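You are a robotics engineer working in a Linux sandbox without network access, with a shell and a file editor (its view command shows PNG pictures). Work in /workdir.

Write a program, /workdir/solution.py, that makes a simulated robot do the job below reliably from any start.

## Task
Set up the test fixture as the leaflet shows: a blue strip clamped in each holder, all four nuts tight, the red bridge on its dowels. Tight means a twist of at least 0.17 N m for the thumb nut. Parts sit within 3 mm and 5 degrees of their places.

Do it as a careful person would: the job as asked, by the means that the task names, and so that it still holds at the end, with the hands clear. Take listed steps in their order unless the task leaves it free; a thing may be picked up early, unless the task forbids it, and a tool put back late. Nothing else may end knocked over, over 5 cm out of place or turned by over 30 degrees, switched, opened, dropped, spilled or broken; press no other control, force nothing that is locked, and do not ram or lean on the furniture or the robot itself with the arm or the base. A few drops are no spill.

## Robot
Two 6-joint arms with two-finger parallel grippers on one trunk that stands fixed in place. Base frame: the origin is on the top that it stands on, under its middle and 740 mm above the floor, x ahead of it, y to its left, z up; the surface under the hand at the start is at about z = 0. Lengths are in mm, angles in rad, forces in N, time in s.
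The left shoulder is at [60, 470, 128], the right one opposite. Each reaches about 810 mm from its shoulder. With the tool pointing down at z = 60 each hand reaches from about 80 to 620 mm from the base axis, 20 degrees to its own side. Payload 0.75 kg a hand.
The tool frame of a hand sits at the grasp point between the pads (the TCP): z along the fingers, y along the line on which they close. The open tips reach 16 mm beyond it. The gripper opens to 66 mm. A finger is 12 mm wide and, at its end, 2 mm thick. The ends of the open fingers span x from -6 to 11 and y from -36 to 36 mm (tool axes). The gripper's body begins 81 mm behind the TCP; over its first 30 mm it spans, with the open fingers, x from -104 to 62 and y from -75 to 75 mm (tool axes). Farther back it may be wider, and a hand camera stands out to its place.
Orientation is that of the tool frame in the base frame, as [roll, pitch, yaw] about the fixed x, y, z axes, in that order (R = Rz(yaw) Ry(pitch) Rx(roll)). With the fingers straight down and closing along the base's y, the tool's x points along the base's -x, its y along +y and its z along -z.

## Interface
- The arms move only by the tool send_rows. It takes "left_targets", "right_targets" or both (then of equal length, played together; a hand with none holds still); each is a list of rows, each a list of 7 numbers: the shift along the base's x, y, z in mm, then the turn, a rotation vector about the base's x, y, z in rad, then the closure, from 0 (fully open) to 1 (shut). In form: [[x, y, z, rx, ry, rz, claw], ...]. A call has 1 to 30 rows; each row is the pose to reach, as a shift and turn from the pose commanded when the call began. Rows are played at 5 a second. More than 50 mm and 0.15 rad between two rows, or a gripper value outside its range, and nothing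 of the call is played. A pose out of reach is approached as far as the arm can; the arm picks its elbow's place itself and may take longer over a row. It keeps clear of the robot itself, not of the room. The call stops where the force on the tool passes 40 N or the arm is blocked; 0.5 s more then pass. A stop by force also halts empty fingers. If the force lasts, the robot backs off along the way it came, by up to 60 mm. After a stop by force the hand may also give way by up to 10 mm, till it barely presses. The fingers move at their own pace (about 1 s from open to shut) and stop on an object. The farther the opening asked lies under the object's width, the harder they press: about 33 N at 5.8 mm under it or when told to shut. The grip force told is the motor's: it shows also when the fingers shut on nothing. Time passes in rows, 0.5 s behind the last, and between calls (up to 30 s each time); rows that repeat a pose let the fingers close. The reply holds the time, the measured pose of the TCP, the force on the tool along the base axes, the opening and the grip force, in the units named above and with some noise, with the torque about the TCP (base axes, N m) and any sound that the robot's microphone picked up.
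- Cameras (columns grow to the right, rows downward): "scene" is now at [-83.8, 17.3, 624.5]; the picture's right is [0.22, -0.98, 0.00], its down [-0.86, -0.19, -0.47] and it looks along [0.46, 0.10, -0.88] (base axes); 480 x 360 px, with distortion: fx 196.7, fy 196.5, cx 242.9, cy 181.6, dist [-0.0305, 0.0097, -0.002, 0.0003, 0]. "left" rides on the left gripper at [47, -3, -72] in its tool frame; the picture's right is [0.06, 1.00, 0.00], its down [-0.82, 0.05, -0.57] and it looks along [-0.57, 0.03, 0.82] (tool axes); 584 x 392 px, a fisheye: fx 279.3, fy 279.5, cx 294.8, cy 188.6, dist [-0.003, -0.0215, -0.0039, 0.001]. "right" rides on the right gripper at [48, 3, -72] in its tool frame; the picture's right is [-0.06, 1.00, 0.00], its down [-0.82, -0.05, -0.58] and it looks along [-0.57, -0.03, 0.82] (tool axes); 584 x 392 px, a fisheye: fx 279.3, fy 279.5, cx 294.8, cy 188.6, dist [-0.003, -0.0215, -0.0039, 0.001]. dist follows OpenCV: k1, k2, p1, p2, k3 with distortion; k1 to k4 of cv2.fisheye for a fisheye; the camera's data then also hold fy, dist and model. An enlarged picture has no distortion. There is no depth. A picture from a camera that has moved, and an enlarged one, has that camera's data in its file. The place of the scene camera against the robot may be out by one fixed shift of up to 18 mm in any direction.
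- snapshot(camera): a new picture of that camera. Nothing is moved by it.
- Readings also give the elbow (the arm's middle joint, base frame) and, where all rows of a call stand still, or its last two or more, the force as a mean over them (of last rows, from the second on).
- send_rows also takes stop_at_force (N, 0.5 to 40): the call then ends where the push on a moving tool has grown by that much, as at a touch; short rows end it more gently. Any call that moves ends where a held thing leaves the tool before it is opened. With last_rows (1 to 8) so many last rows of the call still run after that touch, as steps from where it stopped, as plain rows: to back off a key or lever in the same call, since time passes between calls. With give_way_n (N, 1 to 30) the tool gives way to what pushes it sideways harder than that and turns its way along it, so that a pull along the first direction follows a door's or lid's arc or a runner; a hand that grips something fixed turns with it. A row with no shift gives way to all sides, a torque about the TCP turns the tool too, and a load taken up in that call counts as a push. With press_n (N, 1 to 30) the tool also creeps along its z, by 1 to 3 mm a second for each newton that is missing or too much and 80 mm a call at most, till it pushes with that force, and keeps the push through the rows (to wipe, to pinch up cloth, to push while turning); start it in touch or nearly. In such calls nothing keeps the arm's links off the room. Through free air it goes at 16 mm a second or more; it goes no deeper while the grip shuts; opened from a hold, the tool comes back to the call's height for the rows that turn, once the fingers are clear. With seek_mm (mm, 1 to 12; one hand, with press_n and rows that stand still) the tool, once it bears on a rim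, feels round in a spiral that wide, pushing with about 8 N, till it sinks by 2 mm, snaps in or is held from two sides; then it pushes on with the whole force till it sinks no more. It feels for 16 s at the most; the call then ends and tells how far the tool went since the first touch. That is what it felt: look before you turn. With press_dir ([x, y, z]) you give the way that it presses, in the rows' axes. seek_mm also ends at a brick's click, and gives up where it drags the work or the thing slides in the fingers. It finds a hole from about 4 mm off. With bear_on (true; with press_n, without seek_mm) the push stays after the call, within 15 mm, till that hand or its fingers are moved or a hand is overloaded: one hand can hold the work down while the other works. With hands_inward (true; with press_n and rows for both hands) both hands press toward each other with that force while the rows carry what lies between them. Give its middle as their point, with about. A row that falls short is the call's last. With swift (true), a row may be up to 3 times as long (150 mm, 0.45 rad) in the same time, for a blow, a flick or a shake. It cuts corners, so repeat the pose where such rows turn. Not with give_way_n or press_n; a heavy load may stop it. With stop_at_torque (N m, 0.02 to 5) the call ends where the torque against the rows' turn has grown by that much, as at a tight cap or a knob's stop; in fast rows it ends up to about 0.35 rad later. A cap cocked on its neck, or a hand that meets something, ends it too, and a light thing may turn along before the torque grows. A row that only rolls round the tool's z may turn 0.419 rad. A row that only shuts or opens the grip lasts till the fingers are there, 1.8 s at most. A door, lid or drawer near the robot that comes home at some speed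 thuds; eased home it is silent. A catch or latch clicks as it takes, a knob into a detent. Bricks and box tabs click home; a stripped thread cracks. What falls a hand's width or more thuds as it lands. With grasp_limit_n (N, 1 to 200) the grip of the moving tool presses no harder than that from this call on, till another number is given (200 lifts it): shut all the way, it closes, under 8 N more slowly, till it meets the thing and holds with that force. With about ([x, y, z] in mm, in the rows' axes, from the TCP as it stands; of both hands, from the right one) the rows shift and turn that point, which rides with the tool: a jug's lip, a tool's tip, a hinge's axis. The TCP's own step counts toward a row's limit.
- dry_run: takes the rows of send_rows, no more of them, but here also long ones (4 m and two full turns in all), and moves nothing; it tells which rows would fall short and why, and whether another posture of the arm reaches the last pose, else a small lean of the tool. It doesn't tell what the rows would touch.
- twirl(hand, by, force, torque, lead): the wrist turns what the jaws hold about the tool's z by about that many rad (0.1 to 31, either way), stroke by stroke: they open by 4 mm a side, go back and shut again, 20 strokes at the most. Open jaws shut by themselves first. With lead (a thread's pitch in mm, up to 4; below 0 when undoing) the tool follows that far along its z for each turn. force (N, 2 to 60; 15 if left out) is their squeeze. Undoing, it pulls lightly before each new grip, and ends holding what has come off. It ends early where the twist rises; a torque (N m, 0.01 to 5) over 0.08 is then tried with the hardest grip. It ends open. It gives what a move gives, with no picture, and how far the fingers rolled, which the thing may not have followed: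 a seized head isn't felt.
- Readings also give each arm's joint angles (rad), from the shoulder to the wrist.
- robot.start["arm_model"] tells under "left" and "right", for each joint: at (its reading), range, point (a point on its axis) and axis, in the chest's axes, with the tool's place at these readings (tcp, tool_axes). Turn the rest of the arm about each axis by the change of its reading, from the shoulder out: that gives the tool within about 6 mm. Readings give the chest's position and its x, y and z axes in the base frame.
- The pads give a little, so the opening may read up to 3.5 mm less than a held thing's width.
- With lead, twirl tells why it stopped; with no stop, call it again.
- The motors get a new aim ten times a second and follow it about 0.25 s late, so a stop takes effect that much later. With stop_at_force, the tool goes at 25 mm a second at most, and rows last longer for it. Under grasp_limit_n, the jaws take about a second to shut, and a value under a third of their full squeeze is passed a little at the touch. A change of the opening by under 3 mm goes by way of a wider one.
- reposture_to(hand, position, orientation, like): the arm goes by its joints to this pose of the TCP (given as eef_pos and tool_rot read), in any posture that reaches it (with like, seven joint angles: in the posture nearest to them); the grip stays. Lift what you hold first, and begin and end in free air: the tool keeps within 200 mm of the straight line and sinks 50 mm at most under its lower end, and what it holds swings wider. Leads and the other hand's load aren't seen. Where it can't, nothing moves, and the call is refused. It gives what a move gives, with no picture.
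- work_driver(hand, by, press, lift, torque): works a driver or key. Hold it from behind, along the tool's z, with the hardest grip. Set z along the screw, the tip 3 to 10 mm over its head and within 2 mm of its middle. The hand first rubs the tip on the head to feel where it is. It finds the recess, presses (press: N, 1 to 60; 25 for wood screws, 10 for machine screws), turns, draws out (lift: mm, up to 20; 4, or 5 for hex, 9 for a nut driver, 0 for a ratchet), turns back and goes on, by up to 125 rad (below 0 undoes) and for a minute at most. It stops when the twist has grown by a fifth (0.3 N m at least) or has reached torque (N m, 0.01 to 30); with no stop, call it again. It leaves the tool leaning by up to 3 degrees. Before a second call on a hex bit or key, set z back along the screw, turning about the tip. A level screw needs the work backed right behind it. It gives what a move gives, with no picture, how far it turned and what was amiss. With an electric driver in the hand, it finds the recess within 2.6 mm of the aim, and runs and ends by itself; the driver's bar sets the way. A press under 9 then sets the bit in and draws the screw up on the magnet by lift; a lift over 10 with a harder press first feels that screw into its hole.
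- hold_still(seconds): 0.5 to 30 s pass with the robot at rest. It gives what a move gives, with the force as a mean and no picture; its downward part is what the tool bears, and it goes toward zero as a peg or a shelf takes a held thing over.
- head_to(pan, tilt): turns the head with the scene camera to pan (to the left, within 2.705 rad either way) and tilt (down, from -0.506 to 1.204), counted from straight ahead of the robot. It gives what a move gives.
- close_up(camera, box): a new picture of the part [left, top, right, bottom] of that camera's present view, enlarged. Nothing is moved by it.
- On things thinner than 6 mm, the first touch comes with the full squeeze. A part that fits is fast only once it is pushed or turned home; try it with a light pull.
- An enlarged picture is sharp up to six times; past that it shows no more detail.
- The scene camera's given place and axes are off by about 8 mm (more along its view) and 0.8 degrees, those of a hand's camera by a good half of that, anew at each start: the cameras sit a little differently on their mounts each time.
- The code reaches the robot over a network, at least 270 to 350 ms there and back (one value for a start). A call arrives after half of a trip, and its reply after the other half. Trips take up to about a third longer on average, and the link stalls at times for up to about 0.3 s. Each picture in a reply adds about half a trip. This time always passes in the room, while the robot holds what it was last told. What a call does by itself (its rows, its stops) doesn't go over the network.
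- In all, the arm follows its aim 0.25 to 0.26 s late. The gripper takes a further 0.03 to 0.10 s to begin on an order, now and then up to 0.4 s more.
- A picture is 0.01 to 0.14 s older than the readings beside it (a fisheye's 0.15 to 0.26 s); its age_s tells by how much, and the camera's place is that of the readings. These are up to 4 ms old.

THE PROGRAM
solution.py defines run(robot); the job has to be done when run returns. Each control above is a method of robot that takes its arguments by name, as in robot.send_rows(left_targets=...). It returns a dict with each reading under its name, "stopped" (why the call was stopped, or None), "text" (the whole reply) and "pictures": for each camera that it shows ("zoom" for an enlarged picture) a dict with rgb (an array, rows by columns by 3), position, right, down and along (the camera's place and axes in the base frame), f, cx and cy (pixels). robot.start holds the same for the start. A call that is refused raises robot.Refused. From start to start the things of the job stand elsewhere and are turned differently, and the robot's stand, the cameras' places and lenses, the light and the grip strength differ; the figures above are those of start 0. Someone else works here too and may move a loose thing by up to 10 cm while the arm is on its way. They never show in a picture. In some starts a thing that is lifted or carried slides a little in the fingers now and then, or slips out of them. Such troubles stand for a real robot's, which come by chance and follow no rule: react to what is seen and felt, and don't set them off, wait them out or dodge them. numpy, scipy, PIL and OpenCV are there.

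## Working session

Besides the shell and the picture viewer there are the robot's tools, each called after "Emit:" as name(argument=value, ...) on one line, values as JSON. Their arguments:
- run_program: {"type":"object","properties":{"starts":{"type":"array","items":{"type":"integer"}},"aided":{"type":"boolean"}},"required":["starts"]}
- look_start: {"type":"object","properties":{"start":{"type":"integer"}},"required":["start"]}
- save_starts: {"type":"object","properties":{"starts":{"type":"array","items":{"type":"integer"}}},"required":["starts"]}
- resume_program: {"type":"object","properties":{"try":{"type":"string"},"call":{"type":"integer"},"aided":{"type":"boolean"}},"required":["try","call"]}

Start 0 reads:
time: 0.0
left_eef_pos: [395.4, 470.3, 203.7]
left_tool_rot: [-3.14, -0.013, -3.142]
left_contact_force: [0.6, 0.5, 0.4]
left_wrist_torque: [-0.04, 0.0, 0.0]
left_finger_gap: 65.7
left_gripper_force: 0.0
left_joint angles: [-0.002, -0.066, 0.0, 1.731, 0.002, 1.492, -0.003]
left_elbow: [96.6, 470.5, 428.7]
right_eef_pos: [279.3, -427.9, 376.5]
right_tool_rot: [-3.138, -0.01, -3.141]
right_contact_force: [-0.6, 0.0, -0.7]
right_wrist_torque: [-0.03, -0.03, 0.01]
right_finger_gap: 66.1
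right_gripper_force: 0.0
right_joint angles: [0.19, -0.319, 0.0, 1.386, -0.002, 2.086, 0.19]
right_elbow: [20.8, -478.4, 434.4]
chest position: [-0.0, 0.1, 127.8]
chest axes: [[1.0, 0.0, 0.0], [0.0, 1.0, 0.0], [0.0, 0.0, 1.0]]
head pan, tilt: [0.222, 1.077]
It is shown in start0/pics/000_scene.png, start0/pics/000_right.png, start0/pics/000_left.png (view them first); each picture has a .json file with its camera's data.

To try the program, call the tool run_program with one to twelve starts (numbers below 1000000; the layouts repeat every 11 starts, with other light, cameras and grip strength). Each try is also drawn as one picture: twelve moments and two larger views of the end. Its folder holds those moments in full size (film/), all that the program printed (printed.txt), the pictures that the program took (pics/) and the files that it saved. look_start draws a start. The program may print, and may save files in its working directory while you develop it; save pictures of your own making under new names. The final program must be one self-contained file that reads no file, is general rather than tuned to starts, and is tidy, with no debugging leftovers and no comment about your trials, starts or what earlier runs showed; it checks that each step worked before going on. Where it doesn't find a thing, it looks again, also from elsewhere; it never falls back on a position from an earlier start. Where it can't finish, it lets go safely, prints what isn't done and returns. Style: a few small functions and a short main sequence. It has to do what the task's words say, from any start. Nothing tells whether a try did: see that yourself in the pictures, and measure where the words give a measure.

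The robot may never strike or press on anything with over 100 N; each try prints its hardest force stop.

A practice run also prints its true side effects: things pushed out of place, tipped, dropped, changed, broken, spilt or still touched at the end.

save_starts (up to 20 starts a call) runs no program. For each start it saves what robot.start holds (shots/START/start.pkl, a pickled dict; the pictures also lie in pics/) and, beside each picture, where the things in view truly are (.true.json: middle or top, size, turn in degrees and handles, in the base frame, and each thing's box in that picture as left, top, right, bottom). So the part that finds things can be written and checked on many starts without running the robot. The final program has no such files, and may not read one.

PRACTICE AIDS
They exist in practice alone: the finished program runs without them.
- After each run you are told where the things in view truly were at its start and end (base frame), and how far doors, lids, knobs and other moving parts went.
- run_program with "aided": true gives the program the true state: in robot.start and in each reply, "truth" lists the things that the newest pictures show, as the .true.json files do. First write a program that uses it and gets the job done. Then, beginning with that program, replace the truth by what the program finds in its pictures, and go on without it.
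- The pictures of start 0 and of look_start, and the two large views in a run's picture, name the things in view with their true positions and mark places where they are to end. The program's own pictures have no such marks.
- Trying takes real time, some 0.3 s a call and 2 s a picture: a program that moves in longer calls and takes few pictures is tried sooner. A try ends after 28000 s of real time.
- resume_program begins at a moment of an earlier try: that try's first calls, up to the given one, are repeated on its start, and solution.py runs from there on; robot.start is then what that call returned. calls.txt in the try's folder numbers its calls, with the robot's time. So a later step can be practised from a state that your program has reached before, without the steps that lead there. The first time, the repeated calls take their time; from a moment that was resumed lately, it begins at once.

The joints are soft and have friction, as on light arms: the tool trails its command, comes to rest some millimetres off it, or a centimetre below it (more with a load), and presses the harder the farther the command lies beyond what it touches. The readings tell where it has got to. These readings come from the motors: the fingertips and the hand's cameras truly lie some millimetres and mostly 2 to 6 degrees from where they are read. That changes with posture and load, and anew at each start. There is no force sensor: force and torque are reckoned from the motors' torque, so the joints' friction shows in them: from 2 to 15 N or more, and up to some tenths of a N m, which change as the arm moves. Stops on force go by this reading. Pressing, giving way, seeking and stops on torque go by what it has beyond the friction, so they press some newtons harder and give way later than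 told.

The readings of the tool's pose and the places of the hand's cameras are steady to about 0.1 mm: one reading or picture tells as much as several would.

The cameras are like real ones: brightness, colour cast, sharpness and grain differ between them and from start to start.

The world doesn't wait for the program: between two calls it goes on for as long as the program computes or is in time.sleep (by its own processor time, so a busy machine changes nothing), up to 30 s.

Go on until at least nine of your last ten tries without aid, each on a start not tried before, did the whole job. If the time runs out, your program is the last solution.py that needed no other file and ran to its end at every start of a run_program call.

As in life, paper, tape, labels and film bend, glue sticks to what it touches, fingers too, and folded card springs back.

```bash
cd /workdir; ls -laR . | head -50; cat start0/pics/*.json; nproc; free -g; python3 -c "import cv2, scipy, numpy; print(cv2.__version__, scipy.__version__, numpy.__version__)"
```

```text
.:
total 16
drwxr-xr-x  4 agent agent 4096 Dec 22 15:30 .
drwxr-xr-x 22 root  root  4096 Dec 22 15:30 ..
drwxr-xr-x  2 agent agent 4096 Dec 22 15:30 pics
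drwxr-xr-x  3 agent agent 4096 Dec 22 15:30 start0

./pics:
total 8
drwxr-xr-x 2 agent agent 4096 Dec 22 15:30 .
drwxr-xr-x 4 agent agent 4096 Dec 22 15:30 ..

./start0:
total 12
drwxr-xr-x 3 agent agent 4096 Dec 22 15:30 .
drwxr-xr-x 4 agent agent 4096 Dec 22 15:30 ..
drwxr-xr-x 2 agent agent 4096 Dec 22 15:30 pics

./start0/pics:
total 812
drwxr-xr-x 2 agent agent   4096 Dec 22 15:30 .
drwxr-xr-x 3 agent agent   4096 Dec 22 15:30 ..
-rw-r--r-- 1 agent agent    270 Jan  1  1970 000_left.json
-rw-r--r-- 1 agent agent 259135 Jan  1  1970 000_left.png
-rw-r--r-- 1 agent agent    273 Jan  1  1970 000_right.json
-rw-r--r-- 1 agent agent 286247 Jan  1  1970 000_right.png
-rw-r--r-- 1 agent agent    271 Jan  1  1970 000_scene.json
-rw-r--r-- 1 agent agent 258801 Jan  1  1970 000_scene.png
{"position": [349.2, 469.6, 275.8], "right": [-0.0601, 0.9982, -0.0004], "down": [0.8232, 0.0498, 0.5656], "along": [0.5647, 0.0336, -0.8246], "f": 279.3, "cx": 294.8, "cy": 188.6, "fy": 279.5, "dist": [-0.003, -0.0215, -0.0039, 0.001], "model": "fisheye", "age_s": 0.2}{"position": [232.1, -424.6, 447.0], "right": [0.0596, 0.9982, -0.0045], "down": [0.8216, -0.0466, 0.5682], "along": [0.567, -0.0375, -0.8229], "f": 279.3, "cx": 294.8, "cy": 188.6, "fy": 279.5, "dist": [-0.003, -0.0215, -0.0039, 0.001], "model": "fisheye", "age_s": 0.243}{"position": [-83.8, 17.3, 624.5], "right": [0.2207, -0.9753, 0.0], "down": [-0.8588, -0.1943, -0.474], "along": [0.4623, 0.1046, -0.8805], "f": 196.7, "cx": 242.9, "cy": 181.6, "fy": 196.5, "dist": [-0.0305, 0.0097, -0.002, 0.0003, 0], "model": "radial", "age_s": 0.111}2
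               total        used        free      shared  buff/cache   available
Mem:               3           0           3           0           0           3
Swap:              0           0           0
4.12.0 1.16.1 2.3.5
```

View /workdir/start0/pics/000_scene.png

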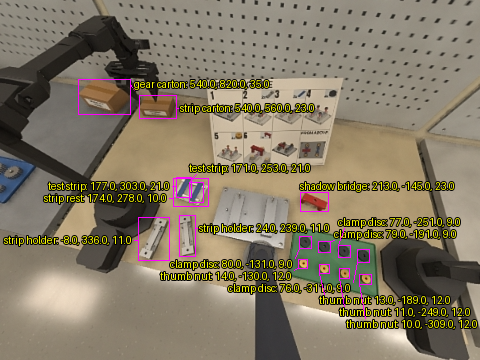

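View /workdir/start0/pics/000_right.png

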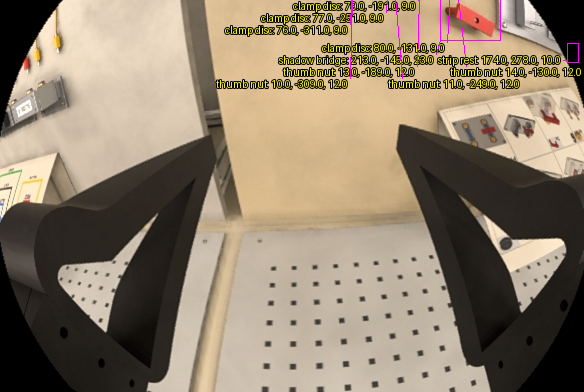

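View /workdir/start0/pics/000_left.png

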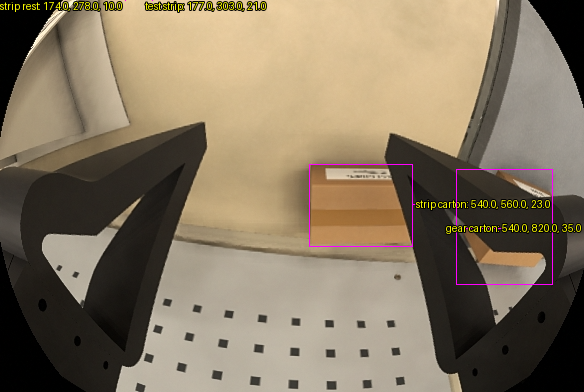

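Emit:
save_starts(starts=[0,1,2,3,4,5,6,7,8,9,10,11,12,13,14,15,16,17,18,19])

```text
shots/0: start.pkl, pics/000_scene.true.json, pics/000_right.true.json, pics/000_left.true.json
shots/1: start.pkl, pics/000_scene.true.json, pics/000_right.true.json, pics/000_left.true.json
shots/2: start.pkl, pics/000_scene.true.json, pics/000_right.true.json, pics/000_left.true.json
shots/3: start.pkl, pics/000_scene.true.json, pics/000_right.true.json, pics/000_left.true.json
shots/4: start.pkl, pics/000_scene.true.json, pics/000_right.true.json, pics/000_left.true.json
shots/5: start.pkl, pics/000_scene.true.json, pics/000_right.true.json, pics/000_left.true.json
shots/6: start.pkl, pics/000_scene.true.json, pics/000_right.true.json, pics/000_left.true.json
shots/7: start.pkl, pics/000_scene.true.json, pics/000_right.true.json, pics/000_left.true.json
shots/8: start.pkl, pics/000_scene.true.json, pics/000_right.true.json, pics/000_left.true.json
shots/9: start.pkl, pics/000_scene.true.json, pics/000_right.true.json, pics/000_left.true.json
shots/10: start.pkl, pics/000_scene.true.json, pics/000_right.true.json, pics/000_left.true.json
shots/11: start.pkl, pics/000_scene.true.json, pics/000_right.true.json, pics/000_left.true.json
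shots/12: start.pkl, pics/000_scene.true.json, pics/000_right.true.json, pics/000_left.true.json
shots/13: start.pkl, pics/000_scene.true.json, pics/000_right.true.json, pics/000_left.true.json
shots/14: start.pkl, pics/000_scene.true.json, pics/000_right.true.json, pics/000_left.true.json
shots/15: start.pkl, pics/000_scene.true.json, pics/000_right.true.json, pics/000_left.true.json
shots/16: start.pkl, pics/000_scene.true.json, pics/000_right.true.json, pics/000_left.true.json
shots/17: start.pkl, pics/000_scene.true.json, pics/000_right.true.json, pics/000_left.true.json
shots/18: start.pkl, pics/000_scene.true.json, pics/000_right.true.json, pics/000_left.true.json
shots/19: start.pkl, pics/000_scene.true.json, pics/000_right.true.json, pics/000_left.true.json
```

```bash
cd /workdir; cat > solution.py <<'EOF'
import numpy as np
def run(robot):
    print({k:v for k,v in robot.start.items() if k not in('pictures',)})
    for box in ([205,70,345,175],[205,80,275,132],[270,80,340,132],[205,120,275,172],[265,120,335,172],[200,180,306,260],[125,165,245,265],[285,220,395,305],[285,180,345,225]):
        r=robot.close_up(camera='scene',box=box)
        print(r['text'], {k:(v if k!='rgb' else v.shape) for k,v in r['pictures']['zoom'].items()})
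EOF
```

```text
(no output)
```

Emit:
run_program(starts=[0], aided=true)

```text
start 0: the program ran to its end; ended at 4 s after 9 calls; force stops 0; side effects: none; picture: runs/002_start0/film.png
truly, at the start (base frame, mm): strip holder middle [24.0, 239.0, 11.0], turned -65.0 degrees; test strip middle [177.0, 303.0, 21.0], turned -97.0 degrees; clamp disc middle [80.0, -131.0, 9.0], turned -92.0 degrees; clamp disc middle [79.0, -191.0, 9.0], turned -92.0 degrees; strip holder middle [-8.0, 336.0, 11.0], turned -93.0 degrees; test strip middle [171.0, 253.0, 21.0], turned -97.0 degrees; clamp disc middle [77.0, -251.0, 9.0], turned -92.0 degrees; clamp disc middle [76.0, -311.0, 9.0], turned -92.0 degrees; shadow bridge middle [213.0, -145.0, 23.0], turned -105.0 degrees; thumb nut middle [14.0, -130.0, 12.0], turned -92.0 degrees; thumb nut middle [13.0, -189.0, 12.0], turned -92.0 degrees; thumb nut middle [11.0, -249.0, 12.0], turned -92.0 degrees; thumb nut middle [10.0, -309.0, 12.0], turned -92.0 degrees; strip carton middle [540.0, 560.0, 23.0], turned -83.0 degrees; strip rest middle [174.0, 278.0, 10.0], turned -97.0 degrees; gear carton middle [540.0, 820.0, 35.0], turned -97.0 degrees
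truly, at the end (base frame, mm): strip holder middle [24.0, 239.0, 11.0], turned -65.0 degrees; test strip middle [177.0, 303.0, 21.0], turned -97.0 degrees; clamp disc middle [80.0, -131.0, 9.0], turned -92.0 degrees; clamp disc middle [79.0, -191.0, 9.0], turned -92.0 degrees; strip holder middle [-8.0, 336.0, 11.0], turned -93.0 degrees; test strip middle [171.0, 253.0, 21.0], turned -97.0 degrees; clamp disc middle [77.0, -251.0, 9.0], turned -92.0 degrees; clamp disc middle [76.0, -311.0, 9.0], turned -92.0 degrees; shadow bridge middle [213.0, -145.0, 23.0], turned -105.0 degrees; thumb nut middle [14.0, -130.0, 12.0], turned -92.0 degrees; thumb nut middle [13.0, -189.0, 12.0], turned -92.0 degrees; thumb nut middle [11.0, -249.0, 12.0], turned -92.0 degrees; thumb nut middle [10.0, -309.0, 12.0], turned -92.0 degrees; strip carton middle [540.0, 560.0, 23.0], turned -83.0 degrees; strip rest middle [174.0, 278.0, 10.0], turned -97.0 degrees; gear carton middle [540.0, 820.0, 35.0], turned -97.0 degrees
.4623,  0.1046, -0.8805]), 'f': 663.1, 'cx': 130.1, 'cy': 380.5, 'age_s': 0.125, 'rgb': (358, 480, 3)}
6.81 times; it has an f, cx and cy of its own {'position': array([-83.8,  17.3, 624.5]), 'right': array([ 0.2207, -0.9753,  0.    ]), 'down': array([-0.8588, -0.1943, -0.474 ]), 'along': array([ 0.4623,  0.1046, -0.8805]), 'f': 1340.0, 'cx': 260.1, 'cy': 696.6, 'age_s': 0.13, 'rgb': (358, 480, 3)}
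6.76 times; it has an f, cx and cy of its own {'position': array([-83.8,  17.3, 624.5]), 'right': array([ 0.2207, -0.9753,  0.    ]), 'down': array([-0.8588, -0.1943, -0.474 ]), 'along': array([ 0.4623,  0.1046, -0.8805]), 'f': 1329.0, 'cx': -183.2, 'cy': 693.7, 'age_s': 0.113, 'rgb': (358, 480, 3)}
6.84 times; it has an f, cx and cy of its own {'position': array([-83.8,  17.3, 624.5]), 'right': array([ 0.2207, -0.9753,  0.    ]), 'down': array([-0.8588, -0.1943, -0.474 ]), 'along': array([ 0.4623,  0.1046, -0.8805]), 'f': 1344.8, 'cx': 259.8, 'cy': 423.1, 'age_s': 0.118, 'rgb': (358, 480, 3)}
6.80 times; it has an f, cx and cy of its own {'position': array([-83.8,  17.3, 624.5]), 'right': array([ 0.2207, -0.9753,  0.    ]), 'down': array([-0.8588, -0.1943, -0.474 ]), 'along': array([ 0.4623,  0.1046, -0.8805]), 'f': 1336.9, 'cx': -150.3, 'cy': 422.2, 'age_s': 0.137, 'rgb': (358, 480, 3)}
4.43 times; it has an f, cx and cy of its own {'position': array([-83.8,  17.3, 624.5]), 'right': array([ 0.2207, -0.9753,  0.    ]), 'down': array([-0.8588, -0.1943, -0.474 ]), 'along': array([ 0.4623,  0.1046, -0.8805]), 'f': 871.6, 'cx': 194.9, 'cy': 6.9, 'age_s': 0.109, 'rgb': (358, 480, 3)}
3.52 times; it has an f, cx and cy of its own {'position': array([-83.8,  17.3, 624.5]), 'right': array([ 0.2207, -0.9753,  0.    ]), 'down': array([-0.8588, -0.1943, -0.474 ]), 'along': array([ 0.4623,  0.1046, -0.8805]), 'f': 693.0, 'cx': 447.4, 'cy': 58.6, 'age_s': 0.114, 'rgb': (358, 480, 3)}
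4.06 times; it has an f, cx and cy of its own {'position': array([-83.8,  17.3, 624.5]), 'right': array([ 0.2207, -0.9753,  0.    ]), 'down': array([-0.8588, -0.1943, -0.474 ]), 'along': array([ 0.4623,  0.1046, -0.8805]), 'f': 798.3, 'cx': -161.6, 'cy': -156.8, 'age_s': 0.133, 'rgb': (358, 480, 3)}
7.86 times; it has an f, cx and cy of its own {'position': array([-83.8,  17.3, 624.5]), 'right': array([ 0.2207, -0.9753,  0.    ]), 'down': array([-0.8588, -0.1943, -0.474 ]), 'along': array([ 0.4623,  0.1046, -0.8805]), 'f': 1545.6, 'cx': -330.5, 'cy': 12.4, 'age_s': 0.105, 'rgb': (358, 480, 3)}
```

```bash
cd /workdir; ls -R runs/002_start0; head -c 7000 runs/002_start0/printed.txt; echo; cat shots/0/pics/000_scene.true.json; cat runs/002_start0/calls.txt
```

```text
runs/002_start0:
calls.txt
film
film.png
pics
printed.txt
solution.py

runs/002_start0/film:
00_0s.png
01_0s.png
02_0s.png
03_0s.png
04_0s.png
05_0s.png
06_4s.png
07_4s.png
08_4s.png
09_4s.png
10_4s.png
11_4s.png

runs/002_start0/pics:
000_left.json
000_left.png
000_right.json
000_right.png
000_scene.json
000_scene.png
001_zoom.json
001_zoom.png
002_zoom.json
002_zoom.png
003_zoom.json
003_zoom.png
004_zoom.json
004_zoom.png
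005_zoom.json
005_zoom.png
006_zoom.json
006_zoom.png
007_zoom.json
007_zoom.png
008_zoom.json
008_zoom.png
009_zoom.json
009_zoom.png
{'stopped': None, 'text': 'time: 0.0\nleft_eef_pos: [395.4, 470.3, 203.7]\nleft_tool_rot: [-3.14, -0.013, -3.142]\nleft_contact_force: [0.6, 0.5, 0.4]\nleft_wrist_torque: [-0.04, 0.0, 0.0]\nleft_finger_gap: 65.7\nleft_gripper_force: 0.0\nleft_joint angles: [-0.002, -0.066, 0.0, 1.731, 0.002, 1.492, -0.003]\nleft_elbow: [96.6, 470.5, 428.7]\nright_eef_pos: [279.3, -427.9, 376.5]\nright_tool_rot: [-3.138, -0.01, -3.141]\nright_contact_force: [-0.6, 0.0, -0.7]\nright_wrist_torque: [-0.03, -0.03, 0.01]\nright_finger_gap: 66.1\nright_gripper_force: 0.0\nright_joint angles: [0.19, -0.319, 0.0, 1.386, -0.002, 2.086, 0.19]\nright_elbow: [20.8, -478.4, 434.4]\nchest position: [-0.0, 0.1, 127.8]\nchest axes: [[1.0, 0.0, 0.0], [0.0, 1.0, 0.0], [0.0, 0.0, 1.0]]\nhead pan, tilt: [0.222, 1.077]', 'time': 0.0, 'left_eef_pos': [395.4, 470.3, 203.7], 'left_tool_rot': [-3.14, -0.013, -3.142], 'left_contact_force': [0.6, 0.5, 0.4], 'left_wrist_torque': [-0.04, 0.0, 0.0], 'left_finger_gap': 65.7, 'left_gripper_force': 0.0, 'left_joint angles': [-0.002, -0.066, 0.0, 1.731, 0.002, 1.492, -0.003], 'left_elbow': [96.6, 470.5, 428.7], 'right_eef_pos': [279.3, -427.9, 376.5], 'right_tool_rot': [-3.138, -0.01, -3.141], 'right_contact_force': [-0.6, 0.0, -0.7], 'right_wrist_torque': [-0.03, -0.03, 0.01], 'right_finger_gap': 66.1, 'right_gripper_force': 0.0, 'right_joint angles': [0.19, -0.319, 0.0, 1.386, -0.002, 2.086, 0.19], 'right_elbow': [20.8, -478.4, 434.4], 'chest position': [-0.0, 0.1, 127.8], 'chest axes': [[1.0, 0.0, 0.0], [0.0, 1.0, 0.0], [0.0, 0.0, 1.0]], 'head pan, tilt': [0.222, 1.077], 'truth': [{'name': 'strip holder', 'centre': [24.0, 239.0, 11.0],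 'size': [36.0, 124.0, 22.0], 'yaw': -65.0, 'tilt': 0, 'foot_top_z': [0.0, 22.0]}, {'name': 'test strip', 'centre': [177.0, 303.0, 21.0], 'size': [19.0, 76.0, 2.0], 'yaw': -97.0, 'tilt': 0, 'foot_top_z': [20.0, 22.0]}, {'name': 'clamp disc', 'centre': [80.0, -131.0, 9.0], 'size': [34.0, 34.0, 9.0], 'yaw': -92.0, 'tilt': 0, 'foot_top_z': [4.0, 13.0]}, {'name': 'clamp disc', 'centre': [79.0, -191.0, 9.0], 'size': [34.0, 34.0, 9.0], 'yaw': -92.0, 'tilt': 0, 'foot_top_z': [4.0, 13.0]}, {'name': 'strip holder', 'centre': [-8.0, 336.0, 11.0], 'size': [36.0, 124.0, 22.0], 'yaw': -93.0, 'tilt': 0, 'foot_top_z': [0.0, 22.0]}, {'name': 'test strip', 'centre': [171.0, 253.0, 21.0], 'size': [19.0, 76.0, 2.0], 'yaw': -97.0, 'tilt': 0, 'foot_top_z': [20.0, 22.0]}, {'name': 'clamp disc', 'centre': [77.0, -251.0, 9.0], 'size': [34.0, 34.0, 9.0], 'yaw': -92.0, 'tilt': 0, 'foot_top_z': [4.0, 13.0]}, {'name': 'clamp disc', 'centre': [76.0, -311.0, 9.0], 'size': [34.0, 34.0, 9.0], 'yaw': -92.0, 'tilt': 0, 'foot_top_z': [4.0, 13.0]}, {'name': 'shadow bridge', 'centre': [213.0, -145.0, 23.0], 'size': [78.0, 26.0, 45.0], 'yaw': -105.0, 'tilt': 0, 'foot_top_z': [0.0, 45.0]}, {'name': 'thumb nut', 'centre': [14.0, -130.0, 12.0], 'size': [25.0, 25.0, 15.0], 'yaw': -92.0, 'tilt': 0, 'foot_top_z': [4.0, 19.0]}, {'name': 'thumb nut', 'centre': [13.0, -189.0, 12.0], 'size': [25.0, 25.0, 15.0], 'yaw': -92.0, 'tilt': 0, 'foot_top_z': [4.0, 19.0]}, {'name': 'thumb nut', 'centre': [11.0, -249.0, 12.0], 'size': [25.0, 25.0, 15.0], 'yaw': -92.0, 'tilt': 0, 'foot_top_z': [4.0, 19.0]}, {'name': 'thumb nut', 'centre': [10.0, -309.0, 12.0], 'size': [25.0, 25.0, 15.0], 'yaw': -92.0, 'tilt': 0, 'foot_top_z': [4.0, 19.0]}, {'name': 'strip carton', 'centre': [540.0, 560.0, 23.0], 'size': [130.0, 85.0, 45.0], 'yaw':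 -83.0, 'tilt': 0, 'foot_top_z': [0.0, 45.0]}, {'name': 'strip rest', 'centre': [174.0, 278.0, 10.0], 'size': [100.0, 80.0, 20.0], 'yaw': -97.0, 'tilt': 0, 'foot_top_z': [0.0, 20.0]}, {'name': 'gear carton', 'centre': [540.0, 820.0, 35.0], 'size': [160.0, 110.0, 70.0], 'yaw': -97.0, 'tilt': 0, 'foot_top_z': [0.0, 70.0]}], 'arm_model': {'left': {'at': [-0.00209, -0.06685, 0.0, 1.73067, 0.00105, 1.49138, -0.00332], 'range': [[-3.05433, 3.05433], [-1.81514, 1.22173], [0.0, 0.0], [0.03491, 3.10669], [-3.05433, 3.05433], [-1.8326, 2.19911], [-3.05433, 3.05433]], 'point': [[60.0, 470.0, -48.0], [60.0, 470.0, 0.0], [60.0, 470.0, 0.0], [99.4, 470.1, 303.3], [298.5, 470.5, 284.8], [398.1, 470.7, 275.5], [396.7, 470.6, 170.7]], 'axis': [[0.0, 0.0, -1.0], [-0.0022, 1.0, 0.0], [0.0, 0.0, 0.0], [-0.0022, 1.0, 0.0], [-0.9957, -0.0021, 0.0929], [-0.0023, 1.0, -0.0011], [0.0137, 0.0011, 0.9999]], 'slides': [False, False, False, False, False, False, False], 'tcp': [395.4, 470.5, 75.7], 'tool_axes': [[-0.9999, 0.0002, 0.0129], [0.0002, 1.0, -0.0011], [-0.0129, -0.0011, -0.9999]]}, 'right': {'at': [0.19076, -0.3187, 0.0, 1.38666, -0.00209, 2.0848, 0.18937], 'range': [[-3.05433, 3.05433], [-1.81514, 1.22173], [0.0, 0.0], [0.03491, 3.10669], [-3.05433, 3.05433], [-1.8326, 2.19911], [-3.05433, 3.05433]], 'point': [[60.0, -470.0, -48.0], [60.0, -470.0, 0.0], [60.0, -470.0, 0.0], [23.2, -477.1, 303.6], [195.3, -443.9, 400.0], [281.3, -427.3, 448.2], [280.2, -427.7, 343.4]], 'axis': [[0.0, 0.0, 1.0], [-0.1896, 0.9819, 0.0], [0.0, 0.0, 0.0], [-0.1896, 0.9819, 0.0], [0.8603, 0.1661, 0.4819], [-0.1886, 0.9821, -0.0018], [-0.0106, -0.0039, -0.9999]], 'slides': [False, False, False, False, False, False, False], 'tcp': [279.3, -428.0, 248.4], 'tool_axes': [[-1.0, 0.0005, 0.0098], [0.0004, 1.0, -0.0039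], [-0.0098, -0.0039, -0.9999]]}}}
3.37 times; it has an f, cx and cy of its own {'position': array([-83.8,  17.3, 624.5]), 'right': array([ 0.2207, -0.9753,  0.    ]), 'down': array([-0.8588, -0.1943, -0.474 ]), 'along': array([ 0.4623,  0.1046, -0.8805]), 'f': 663.1, 'cx': 130.1, 'cy': 380.5, 'age_s': 0.125, 'rgb': (358, 480, 3)}
6.81 times; it has an f, cx and cy of its own {'position': array([-83.8,  17.3, 624.5]), 'right': array([ 0.2207, -0.9753,  0.    ]), 'down': array([-0.8588, -0.1943, -0.474 ]), 'along': array([ 0.4623,  0.1046, -0.8805]), 'f': 1340.0, 'cx': 260.1, 'cy': 696.6, 'age_s': 0.13, 'rgb': (358, 480, 3)}
6.76 times; it has an f, cx and cy of its own {'position': array([-83.8,  17.3, 624.5]), 'right': array([ 0.2207, -0.9753,  0.    ]), 'down': array([-0.8588, -0.1943, -0.474 ]), 'along': array([ 0.4623,  0.1046, -0.8805]), 'f': 1329.0, 'cx': -183.2, 'cy': 693.7, 'age_s': 0.113, 'rgb': (358, 480, 3)}
6.84 times; it has an f, cx and cy of its own {'position': array([-83.8,  17.3, 624.5]), 'right': array([ 0.2207, -0.9753,  0.    ]), 'down': array([-0.8588, -0.1943, -0.474 ]), 'along': array([ 0.4623,  0.1046, -0.8805]), 'f': 1344.8, 'cx': 259.8, 'cy': 423.1, 'age_s': 0.118, 'rgb': (358, 480, 3)}
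6.80 times; it has an f, cx and cy of its own {'position': array([-83.8,  17.3, 624.5]), 'right': array([ 0.2207, -0.9753,  0.    ]), 'down': array([-0.8588, -0.1943, -0.474 ]), 'along': array([ 0.4623,  0.1046, -0.8805]), 'f': 1336.9, 'cx': -150.3, 'cy': 422.2, 'age_s': 0.137, 'rgb': (358, 480, 3)}
4.43 times; it has an f, cx and cy of its own {'position': array([-83.8,  17.3, 624.5]), 'right': array([ 0.2207, -0.9753,  0.    ]), 'down': array([-0.8588, -0.1943, -0.474 ]), 'along': array([ 0.
{"time_s": 0.0, "things": [{"name": "strip holder", "centre": [24.0, 239.0, 11.0], "size": [36.0, 124.0, 22.0], "yaw": -65.0, "tilt": 0, "foot_top_z": [0.0, 22.0], "box": [179, 215, 195, 256]}, {"name": "test strip", "centre": [177.0, 303.0, 21.0], "size": [19.0, 76.0, 2.0], "yaw": -97.0, "tilt": 0, "foot_top_z": [20.0, 22.0], "box": [176, 177, 191, 197]}, {"name": "clamp disc", "centre": [80.0, -131.0, 9.0], "size": [34.0, 34.0, 9.0], "yaw": -92.0, "tilt": 0, "foot_top_z": [4.0, 13.0], "box": [299, 236, 311, 248]}, {"name": "clamp disc", "centre": [79.0, -191.0, 9.0], "size": [34.0, 34.0, 9.0], "yaw": -92.0, "tilt": 0, "foot_top_z": [4.0, 13.0], "box": [318, 241, 330, 252]}, {"name": "strip holder", "centre": [-8.0, 336.0, 11.0], "size": [36.0, 124.0, 22.0], "yaw": -93.0, "tilt": 0, "foot_top_z": [0.0, 22.0], "box": [138, 217, 169, 260]}, {"name": "test strip", "centre": [171.0, 253.0, 21.0], "size": [19.0, 76.0, 2.0], "yaw": -97.0, "tilt": 0, "foot_top_z": [20.0, 22.0], "box": [189, 182, 203, 202]}, {"name": "clamp disc", "centre": [77.0, -251.0, 9.0], "size": [34.0, 34.0, 9.0], "yaw": -92.0, "tilt": 0, "foot_top_z": [4.0, 13.0], "box": [338, 245, 350, 257]}, {"name": "clamp disc", "centre": [76.0, -311.0, 9.0], "size": [34.0, 34.0, 9.0], "yaw": -92.0, "tilt": 0, "foot_top_z": [4.0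, 13.0], "box": [357, 249, 369, 262]}, {"name": "shadow bridge", "centre": [213.0, -145.0, 23.0], "size": [78.0, 26.0, 45.0], "yaw": -105.0, "tilt": 0, "foot_top_z": [0.0, 45.0], "box": [300, 192, 328, 211]}, {"name": "thumb nut", "centre": [14.0, -130.0, 12.0], "size": [25.0, 25.0, 15.0], "yaw": -92.0, "tilt": 0, "foot_top_z": [4.0, 19.0], "box": [298, 259, 307, 268]}, {"name": "thumb nut", "centre": [13.0, -189.0, 12.0], "size": [25.0, 25.0, 15.0], "yaw": -92.0, "tilt": 0, "foot_top_z": [4.0, 19.0], "box": [319, 264, 329, 273]}, {"name": "thumb nut", "centre": [11.0, -249.0, 12.0], "size": [25.0, 25.0, 15.0], "yaw": -92.0, "tilt": 0, "foot_top_z": [4.0, 19.0], "box": [339, 268, 349, 278]}, {"name": "thumb nut", "centre": [10.0, -309.0, 12.0], "size": [25.0, 25.0, 15.0], "yaw": -92.0, "tilt": 0, "foot_top_z": [4.0, 19.0], "box": [359, 274, 371, 284]}, {"name": "strip carton", "centre": [540.0, 560.0, 23.0], "size": [130.0, 85.0, 45.0], "yaw": -83.0, "tilt": 0, "foot_top_z": [0.0, 45.0], "box": [139, 95, 176, 118]}, {"name": "strip rest", "centre": [174.0, 278.0, 10.0], "size": [100.0, 80.0, 20.0], "yaw": -97.0, "tilt": 0, "foot_top_z": [0.0, 20.0], "box": [173, 178, 208, 206]}, {"name": "gear carton", "centre": [540.0, 820.0, 35.0], "size": [160.0, 110.0, 70.0], "yaw": -97.0, "tilt": 0, "foot_top_z": [0.0, 70.0], "box": [78, 79, 130, 114]}]}1 0.2 s close_up
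2 0.7 s close_up
3 1.1 s close_up
4 1.6 s close_up
5 2.0 s close_up
6 2.5 s close_up
7 3.0 s close_up
8 3.4 s close_up
9 3.9 s close_up
```

```bash
cd /workdir; mkdir -p tools tmp; cat > tools/mont.py <<'EOF'
import sys, cv2, numpy as np, os
def mont(files, out, cols=3, scale=1.0, label=True):
    ims=[cv2.imread(f) if isinstance(f,str) else f for f in files]
    ims=[cv2.resize(i,None,fx=scale,fy=scale,interpolation=cv2.INTER_CUBIC if scale>1 else cv2.INTER_AREA) for i in ims]
    h=max(i.shape[0] for i in ims); w=max(i.shape[1] for i in ims)
    rows=(len(ims)+cols-1)//cols
    M=np.zeros((rows*h,cols*w,3),np.uint8)
    for k,i in enumerate(ims):
        r,c=divmod(k,cols)
        if label and isinstance(files[k],str):
            cv2.putText(i,os.path.basename(files[k])[:-4],(3,14),0,0.5,(0,255,255),1)
        M[r*h:r*h+i.shape[0],c*w:c*w+i.shape[1]]=i
    cv2.imwrite(out,M)
if __name__=='__main__':
    mont(sys.argv[4:],sys.argv[1],int(sys.argv[2]),float(sys.argv[3]))
EOF
python3 tools/mont.py tmp/a.png 2 1.6 runs/002_start0/pics/00[2-5]_zoom.png; python3 tools/mont.py tmp/b.png 2 1.6 runs/002_start0/pics/00[6-9]_zoom.png; python3 tools/mont.py tmp/c.png 4 1 $(for i in 0 1 2 3 4 5 6 7 8 9 10 11; do echo shots/$i/pics/000_scene.png; done)
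```

```text
(no output)
```

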